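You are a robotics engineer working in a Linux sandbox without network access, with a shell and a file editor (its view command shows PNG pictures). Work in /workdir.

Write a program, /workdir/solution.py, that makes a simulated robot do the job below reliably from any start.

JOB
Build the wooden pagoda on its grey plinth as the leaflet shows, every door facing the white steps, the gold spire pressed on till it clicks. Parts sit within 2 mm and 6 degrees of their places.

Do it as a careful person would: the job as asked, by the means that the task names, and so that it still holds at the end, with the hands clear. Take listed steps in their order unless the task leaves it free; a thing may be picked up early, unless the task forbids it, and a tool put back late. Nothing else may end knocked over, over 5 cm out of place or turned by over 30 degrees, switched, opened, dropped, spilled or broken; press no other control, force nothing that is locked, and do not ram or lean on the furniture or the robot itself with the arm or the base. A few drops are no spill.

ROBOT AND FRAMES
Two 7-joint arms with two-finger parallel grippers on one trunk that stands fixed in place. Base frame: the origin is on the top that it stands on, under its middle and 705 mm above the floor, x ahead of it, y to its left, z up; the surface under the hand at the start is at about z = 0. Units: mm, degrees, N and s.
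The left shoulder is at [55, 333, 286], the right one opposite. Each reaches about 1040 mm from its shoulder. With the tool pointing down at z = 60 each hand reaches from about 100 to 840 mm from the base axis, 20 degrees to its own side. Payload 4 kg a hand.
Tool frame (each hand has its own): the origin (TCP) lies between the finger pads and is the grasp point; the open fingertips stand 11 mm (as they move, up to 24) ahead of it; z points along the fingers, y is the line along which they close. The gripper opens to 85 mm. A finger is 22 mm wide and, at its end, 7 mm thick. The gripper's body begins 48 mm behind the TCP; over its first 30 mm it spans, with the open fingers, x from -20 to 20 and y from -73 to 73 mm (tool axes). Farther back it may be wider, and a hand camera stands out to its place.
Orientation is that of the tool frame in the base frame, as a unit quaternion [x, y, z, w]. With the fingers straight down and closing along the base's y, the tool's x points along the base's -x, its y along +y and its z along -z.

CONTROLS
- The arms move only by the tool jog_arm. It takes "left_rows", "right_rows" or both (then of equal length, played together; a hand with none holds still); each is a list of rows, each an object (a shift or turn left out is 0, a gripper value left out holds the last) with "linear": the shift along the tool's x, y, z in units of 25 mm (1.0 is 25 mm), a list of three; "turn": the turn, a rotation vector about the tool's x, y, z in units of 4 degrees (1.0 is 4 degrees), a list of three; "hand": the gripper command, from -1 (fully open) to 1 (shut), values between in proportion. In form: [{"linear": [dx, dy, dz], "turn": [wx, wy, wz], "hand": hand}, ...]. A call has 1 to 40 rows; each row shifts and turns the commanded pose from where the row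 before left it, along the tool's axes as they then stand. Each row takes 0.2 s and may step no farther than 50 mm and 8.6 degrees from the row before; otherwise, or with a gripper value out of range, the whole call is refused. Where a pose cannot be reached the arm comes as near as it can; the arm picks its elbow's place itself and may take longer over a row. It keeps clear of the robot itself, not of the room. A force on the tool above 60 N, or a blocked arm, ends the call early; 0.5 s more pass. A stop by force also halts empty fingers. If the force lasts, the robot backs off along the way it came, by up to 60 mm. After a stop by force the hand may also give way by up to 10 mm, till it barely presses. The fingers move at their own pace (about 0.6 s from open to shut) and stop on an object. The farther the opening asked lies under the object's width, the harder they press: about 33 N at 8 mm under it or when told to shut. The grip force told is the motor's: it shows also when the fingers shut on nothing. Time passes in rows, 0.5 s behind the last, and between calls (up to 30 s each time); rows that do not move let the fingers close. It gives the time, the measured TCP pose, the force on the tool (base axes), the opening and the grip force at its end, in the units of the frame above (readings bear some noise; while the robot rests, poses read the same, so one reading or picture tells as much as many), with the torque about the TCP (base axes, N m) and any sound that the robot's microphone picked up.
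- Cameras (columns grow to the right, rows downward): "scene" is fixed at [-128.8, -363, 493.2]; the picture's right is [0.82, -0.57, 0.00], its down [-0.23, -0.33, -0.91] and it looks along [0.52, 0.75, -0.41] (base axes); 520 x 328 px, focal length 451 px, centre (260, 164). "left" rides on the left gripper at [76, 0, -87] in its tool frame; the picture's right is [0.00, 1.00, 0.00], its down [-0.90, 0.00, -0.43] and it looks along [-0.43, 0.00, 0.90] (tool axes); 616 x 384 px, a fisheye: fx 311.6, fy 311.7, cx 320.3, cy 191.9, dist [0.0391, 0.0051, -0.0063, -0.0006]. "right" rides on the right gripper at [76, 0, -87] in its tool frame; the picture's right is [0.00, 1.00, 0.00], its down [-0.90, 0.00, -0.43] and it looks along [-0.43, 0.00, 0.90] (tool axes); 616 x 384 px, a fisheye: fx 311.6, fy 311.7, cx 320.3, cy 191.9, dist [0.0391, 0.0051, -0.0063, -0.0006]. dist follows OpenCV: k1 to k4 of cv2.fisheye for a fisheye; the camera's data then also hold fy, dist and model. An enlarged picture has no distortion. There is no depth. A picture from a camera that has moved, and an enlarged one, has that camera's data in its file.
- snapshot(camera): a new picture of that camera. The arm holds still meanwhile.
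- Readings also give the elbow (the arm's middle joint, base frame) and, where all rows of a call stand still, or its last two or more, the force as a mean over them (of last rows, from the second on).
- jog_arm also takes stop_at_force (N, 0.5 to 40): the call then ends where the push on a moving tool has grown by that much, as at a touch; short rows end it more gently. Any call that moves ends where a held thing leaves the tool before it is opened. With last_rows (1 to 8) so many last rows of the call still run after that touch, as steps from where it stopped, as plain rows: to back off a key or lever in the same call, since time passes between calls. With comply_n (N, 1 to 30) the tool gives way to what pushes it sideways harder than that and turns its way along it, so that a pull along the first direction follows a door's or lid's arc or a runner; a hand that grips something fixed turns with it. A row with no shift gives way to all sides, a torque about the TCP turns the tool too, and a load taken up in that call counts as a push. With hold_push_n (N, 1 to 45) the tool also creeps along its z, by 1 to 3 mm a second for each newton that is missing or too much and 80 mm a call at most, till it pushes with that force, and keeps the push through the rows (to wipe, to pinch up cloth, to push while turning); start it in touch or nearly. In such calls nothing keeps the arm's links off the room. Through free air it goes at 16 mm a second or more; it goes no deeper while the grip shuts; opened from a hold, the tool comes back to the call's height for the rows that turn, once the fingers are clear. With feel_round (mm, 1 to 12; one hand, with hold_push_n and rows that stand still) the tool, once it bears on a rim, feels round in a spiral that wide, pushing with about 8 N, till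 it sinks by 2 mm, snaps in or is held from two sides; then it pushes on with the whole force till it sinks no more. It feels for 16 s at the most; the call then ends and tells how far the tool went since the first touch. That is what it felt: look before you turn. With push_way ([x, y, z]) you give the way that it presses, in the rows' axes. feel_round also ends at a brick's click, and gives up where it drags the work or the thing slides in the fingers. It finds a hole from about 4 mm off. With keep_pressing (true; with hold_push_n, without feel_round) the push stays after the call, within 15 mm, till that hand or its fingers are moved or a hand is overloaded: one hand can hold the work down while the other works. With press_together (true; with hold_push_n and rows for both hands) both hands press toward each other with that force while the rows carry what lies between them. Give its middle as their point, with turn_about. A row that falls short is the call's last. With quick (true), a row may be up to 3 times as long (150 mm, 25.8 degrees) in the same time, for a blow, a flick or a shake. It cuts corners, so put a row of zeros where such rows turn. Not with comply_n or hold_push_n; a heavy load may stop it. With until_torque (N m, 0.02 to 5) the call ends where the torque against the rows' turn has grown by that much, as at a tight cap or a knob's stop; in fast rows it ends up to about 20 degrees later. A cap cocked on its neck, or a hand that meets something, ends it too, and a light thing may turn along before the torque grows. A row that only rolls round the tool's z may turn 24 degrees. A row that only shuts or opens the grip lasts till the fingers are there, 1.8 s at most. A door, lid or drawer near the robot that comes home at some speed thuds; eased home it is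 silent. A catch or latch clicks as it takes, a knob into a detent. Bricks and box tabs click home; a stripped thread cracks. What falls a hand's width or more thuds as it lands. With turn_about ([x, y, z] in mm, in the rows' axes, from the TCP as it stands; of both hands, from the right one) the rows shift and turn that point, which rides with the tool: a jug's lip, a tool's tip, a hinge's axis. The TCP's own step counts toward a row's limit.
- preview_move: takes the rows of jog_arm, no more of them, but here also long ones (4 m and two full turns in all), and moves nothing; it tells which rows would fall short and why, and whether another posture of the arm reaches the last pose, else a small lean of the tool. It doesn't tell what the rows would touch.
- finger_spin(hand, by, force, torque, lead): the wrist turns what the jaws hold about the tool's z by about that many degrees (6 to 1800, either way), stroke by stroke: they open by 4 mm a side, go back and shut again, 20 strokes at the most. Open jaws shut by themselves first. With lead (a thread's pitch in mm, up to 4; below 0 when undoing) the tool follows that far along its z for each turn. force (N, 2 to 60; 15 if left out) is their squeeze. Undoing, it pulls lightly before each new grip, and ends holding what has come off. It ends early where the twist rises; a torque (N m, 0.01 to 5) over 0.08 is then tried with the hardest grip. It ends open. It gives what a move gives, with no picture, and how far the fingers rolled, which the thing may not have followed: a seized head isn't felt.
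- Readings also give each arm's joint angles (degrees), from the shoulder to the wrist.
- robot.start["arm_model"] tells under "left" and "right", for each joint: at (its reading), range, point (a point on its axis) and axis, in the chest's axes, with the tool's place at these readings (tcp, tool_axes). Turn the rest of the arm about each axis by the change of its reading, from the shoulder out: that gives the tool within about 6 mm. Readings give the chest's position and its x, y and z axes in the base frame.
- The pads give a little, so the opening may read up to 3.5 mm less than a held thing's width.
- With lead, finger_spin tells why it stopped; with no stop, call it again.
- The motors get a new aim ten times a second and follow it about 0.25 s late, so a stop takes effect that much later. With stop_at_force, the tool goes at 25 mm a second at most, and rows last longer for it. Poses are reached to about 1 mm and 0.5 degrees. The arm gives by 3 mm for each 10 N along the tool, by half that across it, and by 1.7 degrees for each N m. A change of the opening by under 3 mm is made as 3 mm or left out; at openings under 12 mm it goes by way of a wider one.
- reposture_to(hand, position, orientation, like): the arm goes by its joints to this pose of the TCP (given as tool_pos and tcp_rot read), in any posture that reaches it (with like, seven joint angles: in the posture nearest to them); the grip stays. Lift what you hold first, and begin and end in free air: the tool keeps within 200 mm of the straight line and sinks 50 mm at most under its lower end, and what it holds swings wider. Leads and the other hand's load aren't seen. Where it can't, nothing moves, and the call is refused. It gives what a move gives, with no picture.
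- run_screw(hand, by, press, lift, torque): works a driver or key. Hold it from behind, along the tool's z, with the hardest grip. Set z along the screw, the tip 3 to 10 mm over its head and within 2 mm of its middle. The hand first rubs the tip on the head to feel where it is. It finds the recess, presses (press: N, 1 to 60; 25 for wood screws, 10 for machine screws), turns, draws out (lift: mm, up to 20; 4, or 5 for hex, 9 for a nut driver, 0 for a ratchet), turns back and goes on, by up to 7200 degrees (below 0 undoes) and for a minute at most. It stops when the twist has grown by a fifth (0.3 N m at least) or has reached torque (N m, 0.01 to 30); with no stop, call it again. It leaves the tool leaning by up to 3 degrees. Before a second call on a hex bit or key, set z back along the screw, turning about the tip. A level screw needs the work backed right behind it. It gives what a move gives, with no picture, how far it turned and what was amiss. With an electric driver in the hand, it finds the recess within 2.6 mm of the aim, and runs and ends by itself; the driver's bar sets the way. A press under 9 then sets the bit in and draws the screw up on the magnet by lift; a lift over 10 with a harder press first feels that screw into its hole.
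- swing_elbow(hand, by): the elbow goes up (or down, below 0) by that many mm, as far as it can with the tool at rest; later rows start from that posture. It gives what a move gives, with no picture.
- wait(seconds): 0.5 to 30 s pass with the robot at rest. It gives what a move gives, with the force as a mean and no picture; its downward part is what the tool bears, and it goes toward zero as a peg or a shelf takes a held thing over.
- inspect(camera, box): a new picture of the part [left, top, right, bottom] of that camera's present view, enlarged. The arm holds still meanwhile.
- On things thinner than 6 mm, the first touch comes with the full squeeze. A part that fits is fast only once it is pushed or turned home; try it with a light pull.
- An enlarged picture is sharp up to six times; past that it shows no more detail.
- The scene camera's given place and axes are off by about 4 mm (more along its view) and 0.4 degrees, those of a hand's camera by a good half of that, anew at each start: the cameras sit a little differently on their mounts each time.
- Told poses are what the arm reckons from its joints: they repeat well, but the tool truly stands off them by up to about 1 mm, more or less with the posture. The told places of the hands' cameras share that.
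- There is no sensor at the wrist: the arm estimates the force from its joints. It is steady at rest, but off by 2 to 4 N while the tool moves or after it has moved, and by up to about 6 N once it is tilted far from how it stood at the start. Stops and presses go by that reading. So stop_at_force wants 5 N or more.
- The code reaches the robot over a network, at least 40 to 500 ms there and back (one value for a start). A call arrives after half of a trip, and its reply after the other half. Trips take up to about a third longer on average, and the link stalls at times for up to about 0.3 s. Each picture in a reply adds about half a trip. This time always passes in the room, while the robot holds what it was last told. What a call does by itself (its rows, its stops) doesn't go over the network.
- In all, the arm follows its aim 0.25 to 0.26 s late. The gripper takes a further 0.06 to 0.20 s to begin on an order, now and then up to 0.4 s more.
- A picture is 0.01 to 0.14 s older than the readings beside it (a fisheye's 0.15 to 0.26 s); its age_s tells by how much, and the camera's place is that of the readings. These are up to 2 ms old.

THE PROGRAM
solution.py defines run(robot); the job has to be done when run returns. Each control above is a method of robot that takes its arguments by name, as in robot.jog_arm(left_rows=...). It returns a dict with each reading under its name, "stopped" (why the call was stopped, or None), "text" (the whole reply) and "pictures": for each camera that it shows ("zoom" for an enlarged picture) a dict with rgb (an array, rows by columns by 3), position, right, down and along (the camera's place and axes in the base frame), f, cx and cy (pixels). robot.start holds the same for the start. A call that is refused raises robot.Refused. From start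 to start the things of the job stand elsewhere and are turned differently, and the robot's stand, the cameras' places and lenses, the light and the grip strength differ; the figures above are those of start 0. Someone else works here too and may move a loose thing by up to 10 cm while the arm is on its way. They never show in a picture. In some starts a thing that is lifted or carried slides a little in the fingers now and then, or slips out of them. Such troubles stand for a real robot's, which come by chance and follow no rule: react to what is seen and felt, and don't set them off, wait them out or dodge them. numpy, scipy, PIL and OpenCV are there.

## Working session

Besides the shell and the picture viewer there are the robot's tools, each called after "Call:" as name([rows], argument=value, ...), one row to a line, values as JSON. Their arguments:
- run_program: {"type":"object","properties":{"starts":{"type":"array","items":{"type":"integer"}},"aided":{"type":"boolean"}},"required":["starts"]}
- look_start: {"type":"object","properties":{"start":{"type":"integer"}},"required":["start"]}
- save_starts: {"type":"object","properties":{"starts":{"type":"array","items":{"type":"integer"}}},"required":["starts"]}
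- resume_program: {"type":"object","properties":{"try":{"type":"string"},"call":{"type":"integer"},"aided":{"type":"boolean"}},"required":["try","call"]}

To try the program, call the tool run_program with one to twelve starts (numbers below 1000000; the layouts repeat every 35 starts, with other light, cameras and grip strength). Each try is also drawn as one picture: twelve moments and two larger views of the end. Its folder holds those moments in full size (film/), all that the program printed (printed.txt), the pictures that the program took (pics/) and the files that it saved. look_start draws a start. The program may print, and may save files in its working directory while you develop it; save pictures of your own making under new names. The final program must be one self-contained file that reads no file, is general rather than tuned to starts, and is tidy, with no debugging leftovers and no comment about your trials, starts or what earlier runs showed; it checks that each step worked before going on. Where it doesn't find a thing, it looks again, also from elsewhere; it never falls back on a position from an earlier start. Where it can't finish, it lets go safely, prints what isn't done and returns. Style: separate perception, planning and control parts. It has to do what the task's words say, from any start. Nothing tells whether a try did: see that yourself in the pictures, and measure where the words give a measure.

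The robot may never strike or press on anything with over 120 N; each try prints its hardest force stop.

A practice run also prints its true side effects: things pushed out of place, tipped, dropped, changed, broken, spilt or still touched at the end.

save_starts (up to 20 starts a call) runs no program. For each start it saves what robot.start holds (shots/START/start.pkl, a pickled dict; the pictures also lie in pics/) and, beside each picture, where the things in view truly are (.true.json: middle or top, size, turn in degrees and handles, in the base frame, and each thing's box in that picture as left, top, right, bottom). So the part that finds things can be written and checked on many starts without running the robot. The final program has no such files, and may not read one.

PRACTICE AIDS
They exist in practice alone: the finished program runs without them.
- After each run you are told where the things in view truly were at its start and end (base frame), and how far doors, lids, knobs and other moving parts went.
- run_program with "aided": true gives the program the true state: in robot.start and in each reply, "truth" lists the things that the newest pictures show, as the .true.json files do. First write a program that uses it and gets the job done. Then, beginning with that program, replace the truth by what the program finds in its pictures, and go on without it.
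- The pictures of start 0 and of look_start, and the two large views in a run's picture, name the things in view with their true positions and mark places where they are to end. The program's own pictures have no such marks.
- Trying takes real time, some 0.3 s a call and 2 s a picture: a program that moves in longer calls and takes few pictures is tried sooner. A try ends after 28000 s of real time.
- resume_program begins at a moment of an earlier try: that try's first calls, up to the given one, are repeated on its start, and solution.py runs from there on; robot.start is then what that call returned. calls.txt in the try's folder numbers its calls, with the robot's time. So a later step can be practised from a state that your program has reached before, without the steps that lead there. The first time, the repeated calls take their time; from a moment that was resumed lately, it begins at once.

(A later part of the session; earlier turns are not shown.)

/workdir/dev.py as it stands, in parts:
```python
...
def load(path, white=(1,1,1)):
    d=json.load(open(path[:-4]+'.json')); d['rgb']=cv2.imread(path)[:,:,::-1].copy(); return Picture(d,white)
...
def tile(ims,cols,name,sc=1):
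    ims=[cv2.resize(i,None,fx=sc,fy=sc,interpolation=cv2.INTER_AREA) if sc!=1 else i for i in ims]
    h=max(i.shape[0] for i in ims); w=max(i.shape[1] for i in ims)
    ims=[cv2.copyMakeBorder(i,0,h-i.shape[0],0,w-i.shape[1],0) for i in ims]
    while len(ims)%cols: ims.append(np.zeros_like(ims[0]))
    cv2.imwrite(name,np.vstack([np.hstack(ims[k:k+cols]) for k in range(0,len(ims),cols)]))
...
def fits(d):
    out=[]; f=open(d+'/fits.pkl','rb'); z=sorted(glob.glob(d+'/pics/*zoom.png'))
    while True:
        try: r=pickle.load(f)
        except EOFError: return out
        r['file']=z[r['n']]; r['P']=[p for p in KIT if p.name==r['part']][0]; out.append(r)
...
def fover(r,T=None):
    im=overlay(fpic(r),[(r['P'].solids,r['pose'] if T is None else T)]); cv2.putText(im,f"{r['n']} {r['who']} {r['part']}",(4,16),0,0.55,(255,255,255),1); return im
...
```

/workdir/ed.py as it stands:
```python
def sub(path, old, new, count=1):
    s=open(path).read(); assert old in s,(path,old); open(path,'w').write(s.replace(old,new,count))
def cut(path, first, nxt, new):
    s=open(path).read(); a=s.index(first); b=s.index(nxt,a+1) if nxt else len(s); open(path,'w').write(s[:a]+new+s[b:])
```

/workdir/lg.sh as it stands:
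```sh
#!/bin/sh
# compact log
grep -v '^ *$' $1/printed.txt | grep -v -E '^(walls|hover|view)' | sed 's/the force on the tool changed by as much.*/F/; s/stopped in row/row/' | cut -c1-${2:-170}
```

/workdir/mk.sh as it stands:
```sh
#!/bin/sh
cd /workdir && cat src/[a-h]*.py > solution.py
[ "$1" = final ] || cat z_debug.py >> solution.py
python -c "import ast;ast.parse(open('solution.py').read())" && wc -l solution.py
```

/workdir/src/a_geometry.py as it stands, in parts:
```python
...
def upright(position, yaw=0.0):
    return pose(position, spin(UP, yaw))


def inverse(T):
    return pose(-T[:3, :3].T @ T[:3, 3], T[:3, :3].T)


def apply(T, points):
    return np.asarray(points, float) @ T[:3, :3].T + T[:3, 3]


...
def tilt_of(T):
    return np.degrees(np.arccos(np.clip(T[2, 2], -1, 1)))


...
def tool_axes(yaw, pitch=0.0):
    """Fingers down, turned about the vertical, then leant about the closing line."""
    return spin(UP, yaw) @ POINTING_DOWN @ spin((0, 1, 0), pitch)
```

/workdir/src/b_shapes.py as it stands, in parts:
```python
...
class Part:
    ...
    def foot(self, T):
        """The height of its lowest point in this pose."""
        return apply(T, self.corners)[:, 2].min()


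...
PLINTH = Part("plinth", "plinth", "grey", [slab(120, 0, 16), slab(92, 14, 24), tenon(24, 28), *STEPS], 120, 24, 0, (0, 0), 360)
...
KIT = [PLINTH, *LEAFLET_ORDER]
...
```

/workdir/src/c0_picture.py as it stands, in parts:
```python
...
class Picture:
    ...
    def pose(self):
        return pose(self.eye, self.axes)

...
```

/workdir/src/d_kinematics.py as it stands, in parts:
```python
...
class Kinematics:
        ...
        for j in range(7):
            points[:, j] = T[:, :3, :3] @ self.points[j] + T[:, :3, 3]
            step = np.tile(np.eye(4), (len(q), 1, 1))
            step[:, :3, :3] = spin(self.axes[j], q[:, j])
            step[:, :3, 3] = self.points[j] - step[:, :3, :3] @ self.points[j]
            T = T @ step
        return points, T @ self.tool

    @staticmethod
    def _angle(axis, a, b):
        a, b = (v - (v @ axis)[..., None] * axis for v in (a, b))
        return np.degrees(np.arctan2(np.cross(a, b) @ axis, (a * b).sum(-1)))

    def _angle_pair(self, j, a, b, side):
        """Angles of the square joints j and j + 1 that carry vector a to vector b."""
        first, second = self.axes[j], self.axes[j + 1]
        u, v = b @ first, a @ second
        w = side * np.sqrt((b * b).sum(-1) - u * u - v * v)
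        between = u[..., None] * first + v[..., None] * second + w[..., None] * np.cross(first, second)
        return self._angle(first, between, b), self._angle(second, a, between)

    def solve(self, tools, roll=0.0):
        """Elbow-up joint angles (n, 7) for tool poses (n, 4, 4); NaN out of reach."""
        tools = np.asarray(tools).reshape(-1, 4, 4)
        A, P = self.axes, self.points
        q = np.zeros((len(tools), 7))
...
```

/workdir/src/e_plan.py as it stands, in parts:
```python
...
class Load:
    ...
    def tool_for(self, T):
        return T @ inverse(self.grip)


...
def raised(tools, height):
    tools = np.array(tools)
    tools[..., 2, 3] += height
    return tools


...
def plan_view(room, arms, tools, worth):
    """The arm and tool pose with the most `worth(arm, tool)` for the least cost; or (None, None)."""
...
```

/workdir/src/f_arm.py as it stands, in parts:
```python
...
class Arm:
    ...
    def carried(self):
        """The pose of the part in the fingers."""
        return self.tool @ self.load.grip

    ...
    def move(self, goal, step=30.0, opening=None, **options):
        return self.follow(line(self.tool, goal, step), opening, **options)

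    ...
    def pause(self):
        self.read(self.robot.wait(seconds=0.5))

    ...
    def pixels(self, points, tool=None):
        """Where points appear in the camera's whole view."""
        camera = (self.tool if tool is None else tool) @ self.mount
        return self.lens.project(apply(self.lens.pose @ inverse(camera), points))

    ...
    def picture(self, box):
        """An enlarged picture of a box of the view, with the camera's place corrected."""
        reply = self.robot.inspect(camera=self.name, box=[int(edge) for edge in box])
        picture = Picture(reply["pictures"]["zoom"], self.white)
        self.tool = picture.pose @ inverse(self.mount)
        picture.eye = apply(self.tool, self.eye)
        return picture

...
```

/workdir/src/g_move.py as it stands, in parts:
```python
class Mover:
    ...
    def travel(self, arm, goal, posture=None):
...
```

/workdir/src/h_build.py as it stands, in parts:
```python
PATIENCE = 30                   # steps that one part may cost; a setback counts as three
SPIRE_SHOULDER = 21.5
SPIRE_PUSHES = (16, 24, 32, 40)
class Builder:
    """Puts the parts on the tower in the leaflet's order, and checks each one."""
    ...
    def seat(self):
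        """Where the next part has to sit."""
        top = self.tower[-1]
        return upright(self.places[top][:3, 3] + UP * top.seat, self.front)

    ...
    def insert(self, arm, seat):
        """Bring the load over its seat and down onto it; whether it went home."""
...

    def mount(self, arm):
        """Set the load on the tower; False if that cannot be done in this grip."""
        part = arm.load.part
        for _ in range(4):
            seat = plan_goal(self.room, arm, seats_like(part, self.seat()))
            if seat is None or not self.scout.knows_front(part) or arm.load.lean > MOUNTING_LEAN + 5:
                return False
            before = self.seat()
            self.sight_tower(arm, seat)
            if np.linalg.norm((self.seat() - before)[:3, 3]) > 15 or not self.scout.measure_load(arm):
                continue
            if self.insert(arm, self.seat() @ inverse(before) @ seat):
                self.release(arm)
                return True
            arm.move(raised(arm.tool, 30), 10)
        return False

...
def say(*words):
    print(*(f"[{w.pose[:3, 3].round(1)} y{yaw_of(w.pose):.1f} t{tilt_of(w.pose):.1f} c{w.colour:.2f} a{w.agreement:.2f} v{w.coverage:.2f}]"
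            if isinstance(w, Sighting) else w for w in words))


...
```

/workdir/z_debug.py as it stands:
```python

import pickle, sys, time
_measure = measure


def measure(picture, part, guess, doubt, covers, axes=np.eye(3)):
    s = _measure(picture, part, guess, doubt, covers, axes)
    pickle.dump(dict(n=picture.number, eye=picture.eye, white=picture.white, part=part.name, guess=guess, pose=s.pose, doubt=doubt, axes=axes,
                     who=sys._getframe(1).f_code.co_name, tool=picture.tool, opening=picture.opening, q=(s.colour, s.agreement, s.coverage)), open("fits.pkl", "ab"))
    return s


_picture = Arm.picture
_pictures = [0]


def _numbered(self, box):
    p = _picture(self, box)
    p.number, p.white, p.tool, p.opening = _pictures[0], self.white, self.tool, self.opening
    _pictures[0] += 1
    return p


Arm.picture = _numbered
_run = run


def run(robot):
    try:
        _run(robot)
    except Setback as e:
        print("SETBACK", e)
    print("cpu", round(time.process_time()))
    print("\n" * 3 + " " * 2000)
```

```bash
cd /workdir && python - <<'E'
from ed import *
sub('src/h_build.py','SPIRE_SHOULDER = 21.5','SPIRE_SHOULDER = 19.5')
sub('src/h_build.py','''    def mount(self, arm):''','''    @staticmethod
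    def centre(arm, seat):
        """Ease off and nudge the seated load back to the middle of its play; the arm's joints stick a little."""
        goal = arm.load.tool_for(raised(seat, arm.carried[2, 3] - seat[2, 3] + 1))
        for _ in range(5):
            if np.linalg.norm((arm.tool - goal)[:2, 3]) > 0.5:
                arm.move(goal)
                say("centred", (arm.tool - goal)[:3, 3].round(1))

    def mount(self, arm):''')
sub('src/h_build.py','''            if self.insert(arm, self.seat() @ inverse(before) @ seat):
''','''            seat = self.seat() @ inverse(before) @ seat
            if self.insert(arm, seat):
                self.centre(arm, seat)
''')
E
cat >> z_debug.py <<'E'


_rest_all = Builder.build


def build(self):
    _rest_all(self)
    if len(self.tower) < len(KIT):
        return
    axis = self.places[PLINTH][:3, 3]
    for yaw in range(0, 360, 60):
        tool = upright(axis, yaw) @ pose((100, 0, 275), tool_axes(180, 0))
        try:
            arm, _ = plan_view(self.room, self.arms, tool[None], lambda a, T: 1)
            if arm is None:
                continue
            self.mover.travel(arm, tool)
        except Setback:
            continue
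        arm.pause()
        px = arm.pixels(np.vstack([apply(self.places[p], p.corners) for p in KIT]))
        pic = arm.picture([*(px.min(0) - 8).clip(0), *np.minimum(px.max(0) + 8, (616, 384))])
        pickle.dump(dict(n=pic.number, eye=pic.eye, white=pic.white, tool=pic.tool, yaw=yaw, arm=arm.name, places=[self.places[p] for p in KIT]), open("final.pkl", "ab"))


Builder.build = build
E
./mk.sh
```

```text
1696 solution.py
```

Call:
run_program(starts=[2,30,9,10,14,15])

```text
start 2: the program ran to its end; ended at 2089 s after 1050 calls; force stops 0; side effects: none; picture: runs/019_start2/film.png
truly, at the start (base frame, mm): pagoda plinth middle [203.0, 488.0, 17.0], turned -162.0 degrees; large pagoda storey middle [190.0, 712.0, 28.0], turned -14.0 degrees; large pagoda roof middle [280.0, 826.0, 24.0], turned -88.0 degrees; medium pagoda storey middle [199.0, 337.0, 28.0], turned -176.0 degrees; medium pagoda roof middle [296.0, 290.0, 24.0], turned -97.0 degrees; small pagoda storey middle [193.0, 253.0, 28.0], turned -108.0 degrees; small pagoda roof middle [289.0, 695.0, 24.0], turned -86.0 degrees; pagoda spire middle [182.0, 808.0, 26.0], turned -94.0 degrees; yellow stacking ring middle [450.0, 125.0, 61.0], turned -90.0 degrees; orange stacking ring middle [450.0, 125.0, 43.0], turned -90.0 degrees; shape sorter lid middle [413.0, -65.0, 89.0], turned to -0.0 degrees (shut 0.0, open 115.0); red stacking ring middle [450.0, 125.0, 25.0], turned -90.0 degrees; ring stacker middle [450.0, 125.0, 72.0], turned -90.0 degrees; shape sorter box middle [415.0, -65.0, 43.0], turned -90.0 degrees; green stacking ring middle [315.0, 135.0, 9.0], turned -90.0 degrees; red cube block middle [280.0, 10.0, 16.0], turned -90.0 degrees
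truly, at the end (base frame, mm): pagoda plinth middle [209.0, 485.0, 17.0], turned -161.0 degrees; large pagoda storey middle [211.0, 481.0, 46.0], turned -161.0 degrees; large pagoda roof middle [212.0, 481.0, 76.0], turned -71.0 degrees; medium pagoda storey middle [212.0, 480.0, 106.0], turned -161.0 degrees; medium pagoda roof middle [212.0, 480.0, 136.0], turned -71.0 degrees; small pagoda storey middle [211.0, 480.0, 166.0], turned -161.0 degrees; small pagoda roof middle [-29.0, 412.0, 18.0], turned -173.0 degrees; pagoda spire middle [182.0, 808.0, 26.0], turned -94.0 degrees
truly, parts that move: shape sorter lid turns from 0 (shut) to 115 (open) degrees: -0 at the start, -0 to -0 on the way, -0 at the end; left birch drawer slides from 0 (shut) to 304 (open) mm: 0 at the start, 0 to 0 on the way, 0 at the end; music box drum turns from 0 (shut) to 360 (open) degrees: -0 at the start, -0 to -0 on the way, -0 at the end; music box crank turns from 0 (shut) to 360 (open) degrees: -0 at the start, -0 to -0 on the way, -0 at the end; small spray bottle trigger turns from 0 (shut) to 20 (open) degrees: -0 at the start, -0 to -0 on the way, -0 at the end
7.7 c0.75 a0.59 v1.00]
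lead 0.7 small roof [[577.9 263.6  28.6] y17.1 t100.0 c0.78 a0.62 v1.00]
lead 0.68 small roof [[303.8 157.4  37.9] y-162.8 t170.5 c0.76 a0.31 v1.00]
lead 0.69 small roof [[305.3 154.5  37.4] y-51.8 t171.3 c0.76 a0.31 v1.00]
lead 0.66 small roof [[ 254.8 -130.8   75.2] y129.1 t120.5 c0.72 a0.70 v0.45]
lead 0.58 small roof [[ 254.7 -365.1   32.3] y150.2 t149.9 c0.07 a0.76 v0.10]
Setback: the small roof is nowhere to be seen.
Not done: the small roof, the spire.
cpu 1104

start 30: the program ran to its end; ended at 396 s after 252 calls; force stops 0; side effects: none; picture: runs/019_start30/film.png
truly, at the start (base frame, mm): pagoda plinth middle [226.0, 483.0, 17.0], turned -1.0 degrees; large pagoda storey middle [182.0, 702.0, 28.0], turned -7.0 degrees; large pagoda roof middle [257.0, 826.0, 24.0], turned -81.0 degrees; medium pagoda storey middle [183.0, 328.0, 28.0], turned -168.0 degrees; medium pagoda roof middle [285.0, 296.0, 24.0], turned -89.0 degrees; small pagoda storey middle [189.0, 245.0, 28.0], turned -100.0 degrees; small pagoda roof middle [282.0, 697.0, 24.0], turned -79.0 degrees; pagoda spire middle [163.0, 796.0, 26.0], turned -87.0 degrees; shape sorter lid middle [413.0, -65.0, 89.0], turned to -0.0 degrees (shut 0.0, open 115.0); yellow stacking ring middle [450.0, 125.0, 61.0], turned -90.0 degrees; orange stacking ring middle [450.0, 125.0, 43.0], turned -90.0 degrees; shape sorter box middle [415.0, -65.0, 43.0], turned -90.0 degrees; red stacking ring middle [450.0, 125.0, 25.0], turned -90.0 degrees; red cube block middle [280.0, 10.0, 16.0], turned -90.0 degrees; ring stacker middle [450.0, 125.0, 72.0], turned -90.0 degrees; green stacking ring middle [315.0, 135.0, 9.0], turned -90.0 degrees
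truly, at the end (base frame, mm): pagoda plinth middle [226.0, 483.0, 17.0], turned -1.0 degrees; large pagoda storey middle [226.0, 488.0, 46.0], turned -1.0 degrees; large pagoda roof middle [226.0, 488.0, 76.0], turned -91.0 degrees; medium pagoda storey middle [227.0, 488.0, 106.0], turned -1.0 degrees; medium pagoda roof middle [227.0, 488.0, 136.0], turned -1.0 degrees; small pagoda storey middle [226.0, 488.0, 166.0], turned -1.0 degrees; small pagoda roof middle [226.0, 488.0, 196.0], turned 179.0 degrees; pagoda spire middle [226.0, 488.0, 226.0], turned -118.0 degrees; wooden play tray middle [241.0, 293.0, 7.0], turned -86.0 degrees; leaflet middle [508.0, 469.0, 133.0], turned -81.0 degrees; green stacking ring middle [315.0, 135.0, 9.0], turned -90.0 degrees; yellow stacking ring middle [450.0, 125.0, 61.0], turned -90.0 degrees; orange stacking ring middle [450.0, 125.0, 43.0], turned -90.0 degrees; red stacking ring middle [450.0, 125.0, 25.0], turned -90.0 degrees; ring stacker middle [450.0, 125.0, 72.0], turned -90.0 degrees; blue stacking ring middle [235.0, 80.0, 9.0], turned -90.0 degrees
truly, parts that move: shape sorter lid turns from 0 (shut) to 115 (open) degrees: -0 at the start, -0 to -0 on the way, -0 at the end; left birch drawer slides from 0 (shut) to 304 (open) mm: 0 at the start, 0 to 0 on the way, 0 at the end
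the tool got
lowered spire [0.24 0.19 1.76] stopped in row 11 (left hand):
  reply 353.4 snap stopped in row 10 (left hand): the force on the tool changed by as much as was asked; the commanded pose now lies on the row's line, as far along as the tool got
pressed 16 [ 0.91  0.94 -0.13] 14.8
centred [-0.5 -0.4 -0.7]
centred [-0.   0.1 -0.3]
located spire [[227.4 488.8 207.9] y-30.5 t0.4 c0.93 a0.91 v1.00] change [ 0.3 -0.7  1.8]
SEATED spire [-0.2 -0.7  2.4] -29.7
The pagoda is built.
cpu 36

start 9: the program ran to its end; ended at 368 s after 229 calls; force stops 0; side effects: none; picture: runs/019_start9/film.png
truly, at the start (base frame, mm): pagoda plinth middle [306.0, 367.0, 17.0], turned -180.0 degrees; large pagoda storey middle [232.0, 561.0, 28.0], turned -1.0 degrees; large pagoda roof middle [294.0, 692.0, 24.0], turned -75.0 degrees; medium pagoda storey middle [279.0, 229.0, 28.0], turned -171.0 degrees; medium pagoda roof middle [379.0, 191.0, 24.0], turned -92.0 degrees; small pagoda storey middle [280.0, 145.0, 28.0], turned -103.0 degrees; small pagoda roof middle [332.0, 567.0, 24.0], turned -73.0 degrees; pagoda spire middle [203.0, 652.0, 26.0], turned -81.0 degrees; yellow stacking ring middle [500.0, 25.0, 61.0], turned -90.0 degrees; orange stacking ring middle [500.0, 25.0, 43.0], turned -90.0 degrees; shape sorter lid middle [463.0, -165.0, 89.0], turned to -0.0 degrees (shut 0.0, open 115.0); green stacking ring middle [365.0, 35.0, 9.0], turned -90.0 degrees; red stacking ring middle [500.0, 25.0, 25.0], turned -90.0 degrees; ring stacker middle [500.0, 25.0, 72.0], turned -90.0 degrees; blue stacking ring middle [285.0, -20.0, 9.0], turned -90.0 degrees; leaflet middle [557.0, 322.0, 133.0], turned -92.0 degrees
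truly, at the end (base frame, mm): pagoda plinth middle [308.0, 368.0, 17.0], turned -179.0 degrees; large pagoda storey middle [309.0, 363.0, 46.0], turned -178.0 degrees; large pagoda roof middle [309.0, 363.0, 76.0], turned -88.0 degrees; medium pagoda storey middle [309.0, 363.0, 106.0], turned -178.0 degrees; medium pagoda roof middle [309.0, 363.0, 136.0], turned -88.0 degrees; small pagoda storey middle [310.0, 362.0, 166.0], turned -178.0 degrees; small pagoda roof middle [310.0, 362.0, 196.0], turned -88.0 degrees; pagoda spire middle [310.0, 362.0, 226.0], turned -142.0 degrees; leaflet middle [557.0, 322.0, 133.0], turned -92.0 degrees; wooden play tray middle [335.0, 190.0, 7.0], turned -89.0 degrees; yellow stacking ring middle [500.0, 25.0, 61.0], turned -90.0 degrees; green stacking ring middle [365.0, 35.0, 9.0], turned -90.0 degrees; orange stacking ring middle [500.0, 25.0, 43.0], turned -90.0 degrees; red stacking ring middle [500.0, 25.0, 25.0], turned -90.0 degrees; ring stacker middle [500.0, 25.0, 72.0], turned -90.0 degrees; blue stacking ring middle [285.0, -20.0, 9.0], turned -90.0 degrees
truly, parts that move: shape sorter lid turns from 0 (shut) to 115 (open) degrees: -0 at the start, -0 to -0 on the way, -0 at the end
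w's line, as far along as the tool got
lowered spire [-0.43  0.16  2.09] stopped in row 11 (left hand):
  reply 328.2 snap stopped in row 10 (left hand): the force on the tool changed by as much as was asked; the commanded pose now lies on the row's line, as far along as the tool got
pressed 16 [0.63 0.77 0.59] 15.5
centred [ 0.   0.  -0.4]
located spire [[311.1 362.  207.9] y-58.2 t0.5 c0.94 a0.95 v1.00] change [ 0.7 -0.3  1.8]
SEATED spire [ 0.3 -0.3  3. ] 29.6
The pagoda is built.
cpu 37

start 10: the program ran to its end; ended at 364 s after 228 calls; force stops 0; side effects: none; picture: runs/019_start10/film.png
truly, at the start (base frame, mm): pagoda plinth middle [232.0, -82.0, 17.0], turned 107.0 degrees; large pagoda storey middle [182.0, 113.0, 28.0], turned -9.0 degrees; large pagoda roof middle [261.0, 235.0, 24.0], turned -83.0 degrees; medium pagoda storey middle [226.0, -236.0, 28.0], turned -173.0 degrees; medium pagoda roof middle [325.0, -279.0, 24.0], turned -94.0 degrees; small pagoda storey middle [224.0, -320.0, 28.0], turned -105.0 degrees; small pagoda roof middle [282.0, 105.0, 24.0], turned -81.0 degrees; pagoda spire middle [166.0, 207.0, 26.0], turned -89.0 degrees; leaflet middle [513.0, -134.0, 133.0], turned -93.0 degrees; yellow stacking ring middle [450.0, -475.0, 61.0], turned -90.0 degrees; teal fish ball middle [428.0, 234.0, 52.0], turned -90.0 degrees; orange stacking ring middle [450.0, -475.0, 43.0], turned -90.0 degrees; green and orange spiky ball middle [529.0, 219.0, 59.0], turned 11.0 degrees; red stacking ring middle [450.0, -475.0, 25.0], turned -90.0 degrees; ring stacker middle [450.0, -475.0, 72.0], turned -90.0 degrees; wooden play tray middle [281.0, -277.0, 7.0], turned -91.0 degrees
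truly, at the end (base frame, mm): pagoda plinth middle [232.0, -82.0, 17.0], turned 107.0 degrees; large pagoda storey middle [227.0, -83.0, 46.0], turned 107.0 degrees; large pagoda roof middle [227.0, -82.0, 76.0], turned -163.0 degrees; medium pagoda storey middle [227.0, -82.0, 106.0], turned 107.0 degrees; medium pagoda roof middle [227.0, -82.0, 136.0], turned -73.0 degrees; small pagoda storey middle [226.0, -82.0, 166.0], turned 107.0 degrees; small pagoda roof middle [226.0, -82.0, 196.0], turned -163.0 degrees; pagoda spire middle [226.0, -82.0, 226.0], turned -104.0 degrees; wooden play tray middle [281.0, -277.0, 7.0], turned -91.0 degrees; leaflet middle [513.0, -134.0, 133.0], turned -93.0 degrees; green stacking ring middle [315.0, -465.0, 9.0], turned -90.0 degrees; yellow stacking ring middle [450.0, -475.0, 61.0], turned -90.0 degrees; orange stacking ring middle [450.0, -475.0, 43.0], turned -90.0 degrees; red stacking ring middle [450.0, -475.0, 25.0], turned -90.0 degrees; wooden play tray middle [231.0, 169.0, 7.0], turned -89.0 degrees; ring stacker middle [450.0, -475.0, 72.0], turned -90.0 degrees
he row's line, as far along as the tool got
lowered spire [0.31 0.59 2.08] stopped in row 11 (right hand)
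  reply 320.1 snap stopped in row 9 (right hand): the force on the tool changed by as much as was asked; the commanded pose now lies on the row's line, as far along as the tool got
pressed 16 [1.31 1.08 0.78] 15.2
centred [-0.2  0.1 -0.7]
located spire [[225.7 -81.  207.5] y-14.6 t0.6 c0.96 a0.97 v1.00] change [0.1 1.  1. ]
SEATED spire [-0.   1.2  2.1] -31.5
The pagoda is built.
cpu 40

start 14: the program ran to its end; ended at 507 s after 311 calls; force stops 0; side effects: none; picture: runs/019_start14/film.png
truly, at the start (base frame, mm): pagoda plinth middle [238.0, 381.0, 17.0], turned -24.0 degrees; large pagoda storey middle [228.0, 594.0, 28.0], turned -1.0 degrees; large pagoda roof middle [289.0, 726.0, 24.0], turned -75.0 degrees; medium pagoda storey middle [231.0, 226.0, 28.0], turned -170.0 degrees; medium pagoda roof middle [332.0, 189.0, 24.0], turned -91.0 degrees; small pagoda storey middle [234.0, 142.0, 28.0], turned -102.0 degrees; small pagoda roof middle [328.0, 601.0, 24.0], turned -73.0 degrees; pagoda spire middle [198.0, 686.0, 26.0], turned -81.0 degrees; yellow stacking ring middle [500.0, 25.0, 61.0], turned -90.0 degrees; orange stacking ring middle [500.0, 25.0, 43.0], turned -90.0 degrees; green stacking ring middle [365.0, 35.0, 9.0], turned -90.0 degrees; shape sorter lid middle [463.0, -165.0, 89.0], turned to -0.0 degrees (shut 0.0, open 115.0); red stacking ring middle [500.0, 25.0, 25.0], turned -90.0 degrees; blue stacking ring middle [285.0, -20.0, 9.0], turned -90.0 degrees; ring stacker middle [500.0, 25.0, 72.0], turned -90.0 degrees; red cube block middle [330.0, -90.0, 16.0], turned -90.0 degrees
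truly, at the end (base frame, mm): pagoda plinth middle [238.0, 382.0, 17.0], turned -25.0 degrees; large pagoda storey middle [240.0, 386.0, 46.0], turned -25.0 degrees; large pagoda roof middle [241.0, 386.0, 76.0], turned -115.0 degrees; medium pagoda storey middle [241.0, 386.0, 106.0], turned -25.0 degrees; medium pagoda roof middle [240.0, 386.0, 136.0], turned -25.0 degrees; small pagoda storey middle [241.0, 386.0, 166.0], turned -25.0 degrees; small pagoda roof middle [240.0, 386.0, 196.0], turned -115.0 degrees; pagoda spire middle [240.0, 386.0, 226.0], turned -140.0 degrees; wooden play tray middle [288.0, 188.0, 7.0], turned -88.0 degrees; leaflet middle [586.0, 375.0, 133.0], turned -89.0 degrees; green stacking ring middle [365.0, 35.0, 9.0], turned -90.0 degrees; yellow stacking ring middle [500.0, 25.0, 61.0], turned -90.0 degrees; orange stacking ring middle [500.0, 25.0, 43.0], turned -90.0 degrees; blue stacking ring middle [285.0, -20.0, 9.0], turned -90.0 degrees; red stacking ring middle [500.0, 25.0, 25.0], turned -90.0 degrees; ring stacker middle [500.0, 25.0, 72.0], turned -90.0 degrees
truly, parts that move: shape sorter lid turns from 0 (shut) to 115 (open) degrees: -0 at the start, -0 to -0 on the way, -0 at the end; top grey drawer slides from 0 (shut) to 296 (open) mm: 0 at the start, 0 to 0 on the way, 0 at the end; middle grey drawer slides from 0 (shut) to 296 (open) mm: 0 at the start, 0 to 0 on the way, 0 at the end; left birch drawer slides from 0 (shut) to 304 (open) mm: 0 at the start, 0 to 0 on the way, 0 at the end
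 row's line, as far along as the tool got
pressed 16 [1.25 0.92 1.77] 15.6
  reply 466.4 snap stopped in row 16 (left hand): the force on the tool changed by as much as was asked; the commanded pose now lies on the row's line, as far along as the tool got
pressed 24 [ 1.68  1.3  -1.63] 15.6
centred [-1.4  0.1 -1.1]
centred [-0.2 -0.4  0.1]
located spire [[241.6 386.2 207.3] y-55.2 t0.7 c0.89 a0.97 v1.00] change [ 0.4 -0.2  3.1]
SEATED spire [ 0.1 -0.7  2.6] -31.1
The pagoda is built.
cpu 75

start 15: the program ran to its end; ended at 437 s after 285 calls; force stops 0; side effects: none; picture: runs/019_start15/film.png
truly, at the start (base frame, mm): pagoda plinth middle [327.0, 437.0, 17.0], turned 31.0 degrees; large pagoda storey middle [196.0, 703.0, 28.0], turned -22.0 degrees; large pagoda roof middle [300.0, 804.0, 24.0], turned -96.0 degrees; medium pagoda storey middle [243.0, 281.0, 28.0], turned -173.0 degrees; medium pagoda roof middle [342.0, 238.0, 24.0], turned -94.0 degrees; small pagoda storey middle [241.0, 197.0, 28.0], turned -105.0 degrees; small pagoda roof middle [292.0, 673.0, 24.0], turned -94.0 degrees; pagoda spire middle [201.0, 799.0, 26.0], turned -102.0 degrees; yellow stacking ring middle [500.0, 75.0, 61.0], turned -90.0 degrees; shape sorter lid middle [463.0, -115.0, 89.0], turned to -0.0 degrees (shut 0.0, open 115.0); orange stacking ring middle [500.0, 75.0, 43.0], turned -90.0 degrees; green stacking ring middle [365.0, 85.0, 9.0], turned -90.0 degrees; red stacking ring middle [500.0, 75.0, 25.0], turned -90.0 degrees; red cube block middle [330.0, -40.0, 16.0], turned -90.0 degrees; blue stacking ring middle [285.0, 30.0, 9.0], turned -90.0 degrees; ring stacker middle [500.0, 75.0, 72.0], turned -90.0 degrees
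truly, at the end (base frame, mm): pagoda plinth middle [327.0, 437.0, 17.0], turned 31.0 degrees; large pagoda storey middle [325.0, 441.0, 46.0], turned 32.0 degrees; large pagoda roof middle [324.0, 441.0, 76.0], turned -58.0 degrees; medium pagoda storey middle [324.0, 441.0, 106.0], turned 31.0 degrees; medium pagoda roof middle [324.0, 441.0, 136.0], turned -59.0 degrees; small pagoda storey middle [324.0, 441.0, 166.0], turned 31.0 degrees; small pagoda roof middle [324.0, 440.0, 196.0], turned -149.0 degrees; pagoda spire middle [324.0, 440.0, 226.0], turned -159.0 degrees; leaflet middle [564.0, 436.0, 133.0], turned -91.0 degrees; wooden play tray middle [298.0, 239.0, 7.0], turned -91.0 degrees; yellow stacking ring middle [500.0, 75.0, 61.0], turned -90.0 degrees; green stacking ring middle [365.0, 85.0, 9.0], turned -90.0 degrees; orange stacking ring middle [500.0, 75.0, 43.0], turned -90.0 degrees; red stacking ring middle [500.0, 75.0, 25.0], turned -90.0 degrees; ring stacker middle [500.0, 75.0, 72.0], turned -90.0 degrees; blue stacking ring middle [285.0, 30.0, 9.0], turned -90.0 degrees
truly, parts that move: shape sorter lid turns from 0 (shut) to 115 (open) degrees: -0 at the start, -0 to -0 on the way, -0 at the end
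along as the tool got
pressed 16 [1.89 0.45 2.18] 15.6
  reply 395.5 snap stopped in row 17 (left hand): the force on the tool changed by as much as was asked; the commanded pose now lies on the row's line, as far along as the tool got
pressed 24 [ 1.19  0.51 -2.01] 15.6
centred [ 0.  -0.7 -0.7]
centred [-0.4  0.5  0.3]
centred [ 0.   0.  -0.4]
located spire [[323.7 440.2 208. ] y-57.7 t0.5 c0.95 a0.92 v1.00] change [-0.1  0.2  4.5]
SEATED spire [0.  0.2 3.1] 1.5
The pagoda is built.
cpu 59
```

```bash
cd /workdir && ./lg.sh runs/019_start2 130 | grep -v '^lead' | sed -n '12,90p'; grep -c . runs/019_start2/calls.txt
```

```text
felt [ 4.52 -0.13 -5.83]
located plinth [[209.8 480.8  -0.5] y-161.2 t0.2 c0.97 a0.95 v0.85] change [ 4.8 -1.7 -0.1]
held large storey [[164.  510.6  93.3] y-162.6 t0.7 c0.92 a1.00 v0.87] change [-1.9 -0.  -4.9] [-0.2 -0.5  0.2]
held large storey [[209.7 480.   43.2] y-161.2 t0.2 c0.93 a1.00 v0.87] change [ 0.1  0.  -0.1] [-0.   0.   0.1]
  reply 106.2 None row 8 (left hand): F
lowered large storey [-0.72  0.63  5.88] row 8 (left hand): 
felt [ 0.74 -0.43 -2.51]
centred [ 0.5 -0.4 -1.1]
centred [ 0.6 -0.4 -1. ]
centred [ 0.2  0.  -0.9]
located large storey [[210.  479.9  21.3] y-161.1 t0.4 c0.98 a0.92 v0.85] change [ 0.  -0.9  0.2]
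SEATED large storey [ 0.2 -0.9 -2.2] 0.0
plan large roof left lean -7
located large roof [[278.7 825.6   3.9] y2.0 t0.3 c0.99 a0.87 v1.00] change [-1.7 -1.  -0.3]
before closing [[278.2 824.9   3.5] y2.3 t1.3 c0.97 a0.81 v0.84] change [-0.6 -0.8 -0.5] tool off [ 0.6 -1.1 -0.1]
held large roof [[279.2 825.2  34.5] y1.8 t0.4 c0.98 a0.93 v0.78] change [ 0.1 -1.5 -1.6] [1.  0.1 0.4]
located large storey [[210.8 479.4  22.4] y-161.1 t0.0 c0.99 a0.99 v1.00] change [ 0.9 -0.5  1.1]
held large roof [[127.6 534.5 112.9] y19.0 t1.0 c0.99 a0.97 v0.78] change [0.4 0.5 6.8] [-0.7 -1.  -0.1]
held large roof [[211.4 479.1  76.2] y19.0 t0.6 c0.96 a0.96 v0.83] change [ 0.2 -0.  -0.4] [-0.3 -0.1  0.1]
  reply 161.6 None row 11 (left hand): F
lowered large roof [-0.49  0.64  1.05] row 11 (left hand):
centred [ 0.1 -0.1 -0.3]
located large roof [[211.5 478.9  56.6] y18.9 t0.3 c0.97 a0.95 v1.00] change [ 0.6 -0.6 -1.5]
SEATED large roof [ 0.6 -0.5  0.3] -0.0
located medium storey [[198.8 334.1   3.9] y3.6 t0.2 c0.61 a0.99 v1.00] change [ 0.3 -2.6  0.7]
plan medium storey left lean -28
located medium storey [[198.5 336.2   3.8] y-176.4 t0.1 c0.92 a1.00 v1.00] change [-0.3  2.2 -0.1]
before closing [[198.5 336.3   4.6] y-176.2 t0.0 c0.80 a1.00 v1.00] change [-0.   0.   0.9] tool off [-0.3 -0.3 -0.2]
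held medium storey [[198.9 336.4  33.9] y-176.4 t0.2 c0.85 a1.00 v0.82] change [-0.6 -0.9 -0.4] [0.  0.  0.1]
located large roof [[211.4 478.9  56.8] y-161.2 t0.3 c0.82 a0.94 v1.00] change [-0.  -0.   0.1]
held medium storey [[171.  506.  122.2] y-161.1 t0.6 c0.87 a0.98 v0.82] change [-0.1  0.  -0.3] [-0.  -0.6  0.1]
held medium storey [[211.7 479.3 102.5] y-161.4 t0.6 c0.86 a1.00 v0.82] change [ 0.3 -0.1  0. ] [0.3 0.6 0.2]
  reply 196.6 None row 7 (left hand): F
lowered medium storey [-0.58  0.72  8.14] row 7 (left hand): 
  reply 200.6 None row 10 (left hand): it sank and bears again, or is held from two sides; the commanded pose is now the measured 
felt [-0.88  1.22  0.74]
centred [-0.3  0.4 -0.5]
centred [ 0.1  0.2 -0. ]
located medium storey [[211.1 479.6  82. ] y-161.3 t0.1 c0.91 a1.00 v1.00] change [-0.3  0.4 -2.5]
SEATED medium storey [-0.3  0.7 -0.7] -0.1
plan medium roof left lean -7
located medium roof [[296.3 289.    4.9] y82.7 t0.1 c0.96 a0.90 v1.00] change [ 0.5 -0.1  0.9]
before closing [[295. 289.   5.] y82.7 t0.4 c0.96 a0.74 v0.83] change [-1.4  0.   0.2] tool off [0.9 0.1 0.7]
held medium roof [[295.6 288.5  34.8] y82.6 t0.2 c0.98 a0.96 v0.81] change [ 0.2 -0.8 -0.1] [ 0.  -0.6  0. ]
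located medium storey [[211.7 479.5  82.4] y-161.3 t0.4 c0.97 a1.00 v1.00] change [ 0.5 -0.2  0.4]
held medium roof [[155.6 460.  180.7] y108.7 t0.6 c0.82 a0.98 v0.75] change [ 0.1  0.  -0. ] [-0.1  0.2 -0. ]
held medium roof [[211.7 478.6 136.8] y108.8 t0.3 c0.83 a0.98 v0.81] change [ 0.1  0.  -0.2] [-0.  -0.1 -0.1]
  reply 237.0 None row 12 (left hand): F
lowered medium roof [0.13 0.53 0.85] row 12 (left hand):
centred [-0.3 -0.2 -0.2]
located medium roof [[212.  478.8 117.8] y108.7 t0.4 c0.78 a1.00 v1.00] change [ 0.6 -0.6 -0.2]
SEATED medium roof [ 0.3 -0.7  1.4] -0.0
located small storey [[190.9 250.7   3. ] y71.7 t0.0 c0.87 a1.00 v1.00] change [ 0.2 -2.3  4.6]
located small storey [[193.3 254.4   3.4] y71.4 t0.2 c0.82 a0.96 v1.00] change [2.4 3.7 0.3]
plan small storey left lean -28
located small storey [[192.2 252.7   3.7] y-108.3 t0.0 c0.84 a1.00 v1.00] change [-1.1 -1.7  0.4]
before closing [[192.  253.    4.5] y-108.2 t0.1 c0.80 a1.00 v1.00] change [-0.2  0.4  0.7] tool off [ 1.1 -1.  -0.1]
first held small storey [[206.4 244.3  27.8] y-108.1 t9.3 c0.53 a0.58 v0.75]
held small storey [[186.9 257.6   6. ] y-114.1 t3.3 c0.86 a1.00 v0.85] change [ 6.8 -3.3 28. ] [-0.   0.6  6.8]
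located medium roof [[211.4 480.1 116.3] y-161.4 t0.1 c0.97 a0.99 v1.00] change [-0.6  1.3 -1.5]
held small storey [[203.4 487.9 181.1] y-158.7 t2.7 c0.89 a0.98 v0.70] change [2.6 3.3 1.1] [ 0.7  1.  -3.8]
held small storey [[211.8 478.8 162.6] y-161.1 t0.4 c0.89 a1.00 v0.70] change [ 0.  -0.1 -0.2] [ 0.3 -0.1 -0.3]
  reply 285.9 None row 12 (left hand): F
lowered small storey [-0.14  0.11  0.33] row 12 (left hand):
located small storey [[211.  480.2 142.2] y-160.9 t0.2 c0.92 a1.00 v1.00] change [-0.2  0.  -0.4]
SEATED small storey [-0.3  0.2 -0.1] 0.4
plan small roof left lean 0
located small roof [[289.5 693.8   4.2] y3.8 t0.0 c0.95 a0.93 v1.00] change [ 0.6 -3.3  2.4]
before closing [[289.4 695.1   5.1] y3.9 t0.3 c0.93 a1.00 v0.84] change [-0.   1.3  1. ] tool off [ 0.6  0.8 -0.5]
held small roof [[290.  695.   34.4] y3.7 t0.7 c0.95 a0.95 v0.77] change [-0.4 -0.7  0.3] [ 0.4 -0.3  0.1]
  reply 311.9 thud stopped (left hand): the held thing left the tool; the commanded pose is now the measured one
Setback: the small roof slipped out of the fingers.
confirm small roof [[503.7 265.3  23.7] y96.4 t117.4 c0.87 a0.98 v1.00]
confirm small roof [[528.3 841.4  48. ] y-116.6 t134.4 c0.53 a0.58 v1.00]
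confirm small roof [[486.3 234.4  27.4] y-85.3 t57.2 c0.64 a0.64 v1.00]
confirm small roof [[485.8 840.9 180.8] y-131.0 t42.0 c0.30 a0.63 v1.00]
Setback: the small roof is nowhere to be seen.
confirm small roof [[535.2 847.4  33.7] y-106.4 t82.5 c0.62 a0.63 v1.00]
confirm small roof [[559.1 794.8  46.6] y39.1 t98.5 c0.48 a0.61 v1.00]
1050
```

View /workdir/runs/019_start2/film.png

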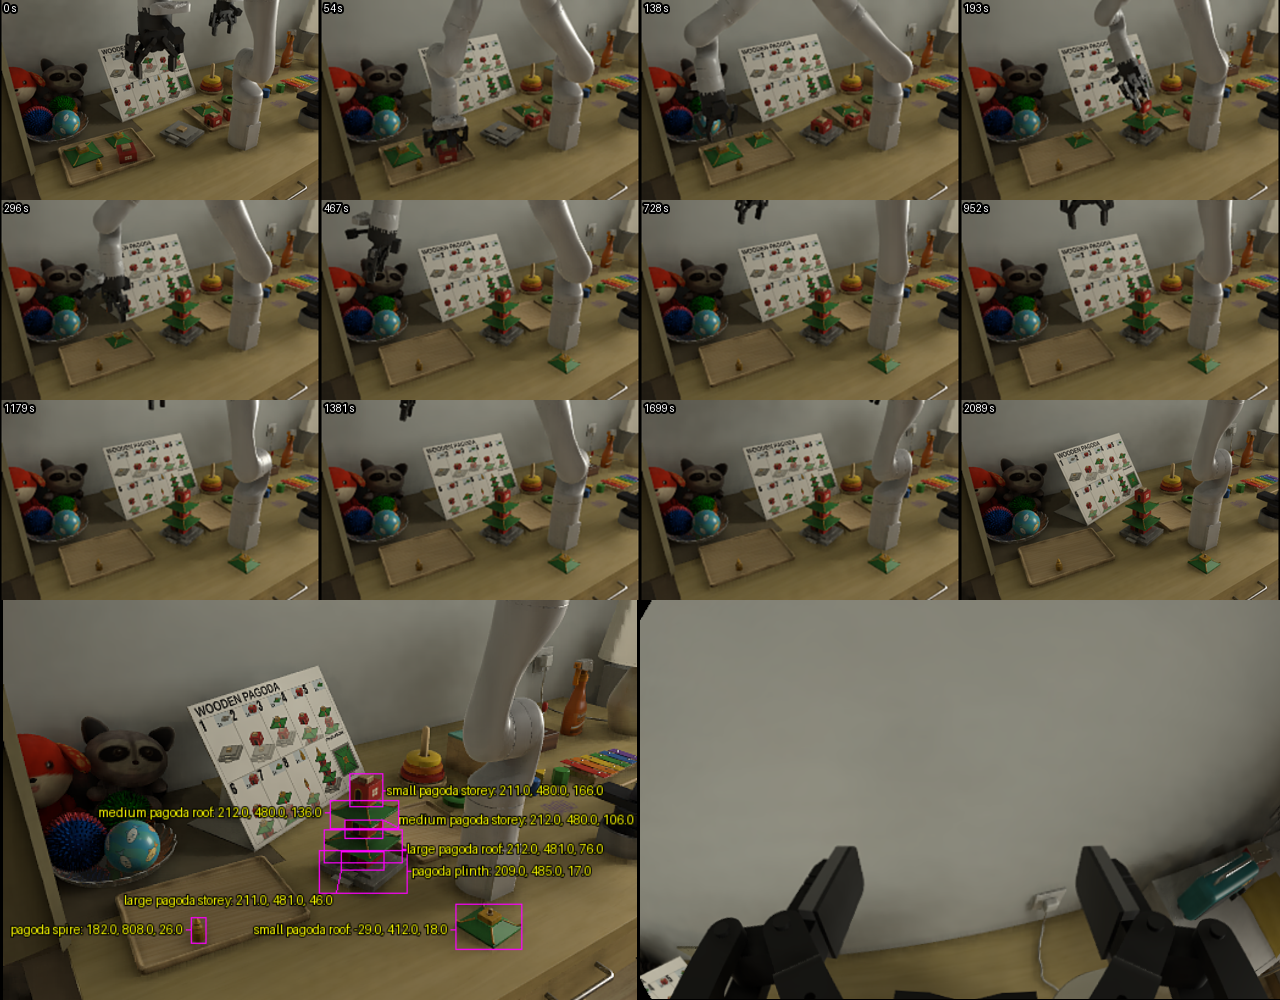

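```bash
cd /workdir && ./lg.sh runs/019_start2 130 | grep -v '^lead' | sed -n '1,12p'; awk '$2>298 && $2<325' runs/019_start2/calls.txt | tr '\n' ';'; echo; for s in 14 15; do echo == $s; grep -E "^(Setback|first|second|confirm|aside|felt|plan)" runs/019_start$s/printed.txt | cut -c1-130; done
```

```text
right fingers 0.96 [-0.3  0.9 -0.5]
left fingers 0.97 [ 0.1 -0.3 -2.3]
plan large storey left lean -7
located large storey [[191.  712.    4.4] y-14.1 t0.1 c0.97 a1.00 v1.00] change [ 1.9 -2.6  2.6]
before closing [[190.3 712.1   4.7] y-14.1 t0.2 c0.83 a0.94 v1.00] change [-0.7  0.1  0.3] tool off [-0.3 -0.1 -0.2]
held large storey [[190.8 712.   34.6] y-14.3 t0.4 c0.88 a1.00 v0.87] change [-0.2 -0.6  0. ] [-0.1 -0.2  0.2]
located plinth [[205.  482.5  -0.4] y-162.4 t0.2 c0.98 a0.92 v0.84] change [ 1.6 -1.9  2.9]
held large storey [[163.9 512.9  85.2] y-162.6 t0.2 c0.91 a1.00 v0.87] change [-0.  -0.1  0.1] [0.1 0.1 0.1]
held large storey [[205.6 482.5  43.6] y-162.5 t0.1 c0.91 a1.00 v0.93] change [ 0.  0. -0.] [-0.  -0.1  0. ]
  reply 75.0 None row 8 (left hand): F
lowered large storey [-1.55  0.44  6.08] row 8 (left hand): 
felt [ 4.52 -0.13 -5.83]
168 298.2 s jog_arm;169 301.0 s jog_arm;170 301.2 s inspect;171 302.6 s jog_arm;172 304.2 s jog_arm;173 305.5 s jog_arm;174 305.7 s inspect;175 307.9 s jog_arm;176 311.9 s reposture_to;177 313.2 s jog_arm;178 314.4 s jog_arm;179 316.8 s reposture_to;180 318.0 s wait;181 318.2 s inspect;182 318.6 s inspect;183 318.9 s inspect;184 321.1 s inspect;
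== 14
plan large storey left lean -21
Setback: the large storey slipped out of the fingers.
confirm large storey [[258.8 483.7   5.8] y101.2 t17.1 c0.95 a0.99 v1.00]
plan large storey left lean 0
aside large storey [228. 595.   4.] 0 0
plan large storey left lean -21
Setback: the large storey slipped out of the fingers.
confirm large storey [[231.8 533.3   9.1] y-168.8 t11.3 c0.94 a1.00 v1.00]
plan large storey left lean -28
plan large roof left lean -14
plan medium storey left lean -21
plan medium roof left lean 0
Setback: the medium roof slipped out of the fingers.
confirm medium roof [[331.6 189.5   3.8] y-179.9 t0.4 c0.98 a1.00 v1.00]
plan medium roof left lean 0
plan small storey left lean -7
plan small roof left lean 0
plan spire left lean 0
== 15
plan large storey left lean 0
Setback: the large storey slipped out of the fingers.
confirm large storey [[194.4 700.5   4.1] y159.4 t0.2 c0.97 a1.00 v1.00]
plan large storey left lean 0
Setback: the large storey slipped out of the fingers.
confirm large storey [[193.3 690.3   4. ] y62.4 t0.3 c0.93 a0.97 v1.00]
plan large storey left lean 0
plan large roof left lean 0
plan medium storey left lean -28
plan medium roof left lean 0
plan small storey left lean -14
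plan small roof left lean 0
plan spire left lean 0
```

```bash
cd /workdir && cat > t11.py <<'E'
from dev import *
F=[r for r in fits(sys.argv[1]) if r['who']==sys.argv[2]][:int(sys.argv[3])]
for r in F: print(r['n'],r['part'],r['guess'][:3,3],r['pose'][:3,3],round(tilt_of(r['pose'])),np.round(r['q'],2),round(r['P'].foot(r['pose'])))
tile([cv2.resize(fover(r),(330,330)) for r in F],4,'v.png')
E
python t11.py runs/019_start2 confirm 8; ls runs/019_start2/film
```

```text
102 small roof [504.15 229.69  23.09] [503.69 265.31  23.68] 117 [0.87 0.98 1.  ] -10
111 small roof [513.92 857.56  40.92] [528.28 841.43  48.  ] 134 [0.53 0.58 1.  ] 9
128 small roof [498.71 236.19  24.09] [486.3  234.4   27.44] 57 [0.64 0.64 1.  ] -6
147 small roof [474.35 809.93 186.11] [485.83 840.94 180.79] 42 [0.3  0.63 1.  ] 147
188 small roof [548.08 843.18  46.62] [535.17 847.41  33.71] 82 [0.62 0.63 1.  ] -15
214 small roof [536.2  800.03  48.5 ] [559.07 794.82  46.61] 99 [0.48 0.61 1.  ] 6
247 small roof [502.45 241.8    6.83] [511.02 264.53  10.43] 125 [0.65 0.91 1.  ] -22
288 small roof [521.29 841.25  45.7 ] [519.22 842.56  46.61] 114 [0.75 0.7  1.  ] 2
00_0s.png
01_54s.png
02_138s.png
03_193s.png
04_296s.png
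05_467s.png
06_728s.png
07_952s.png
08_1179s.png
09_1381s.png
10_1699s.png
11_2089s.png
```

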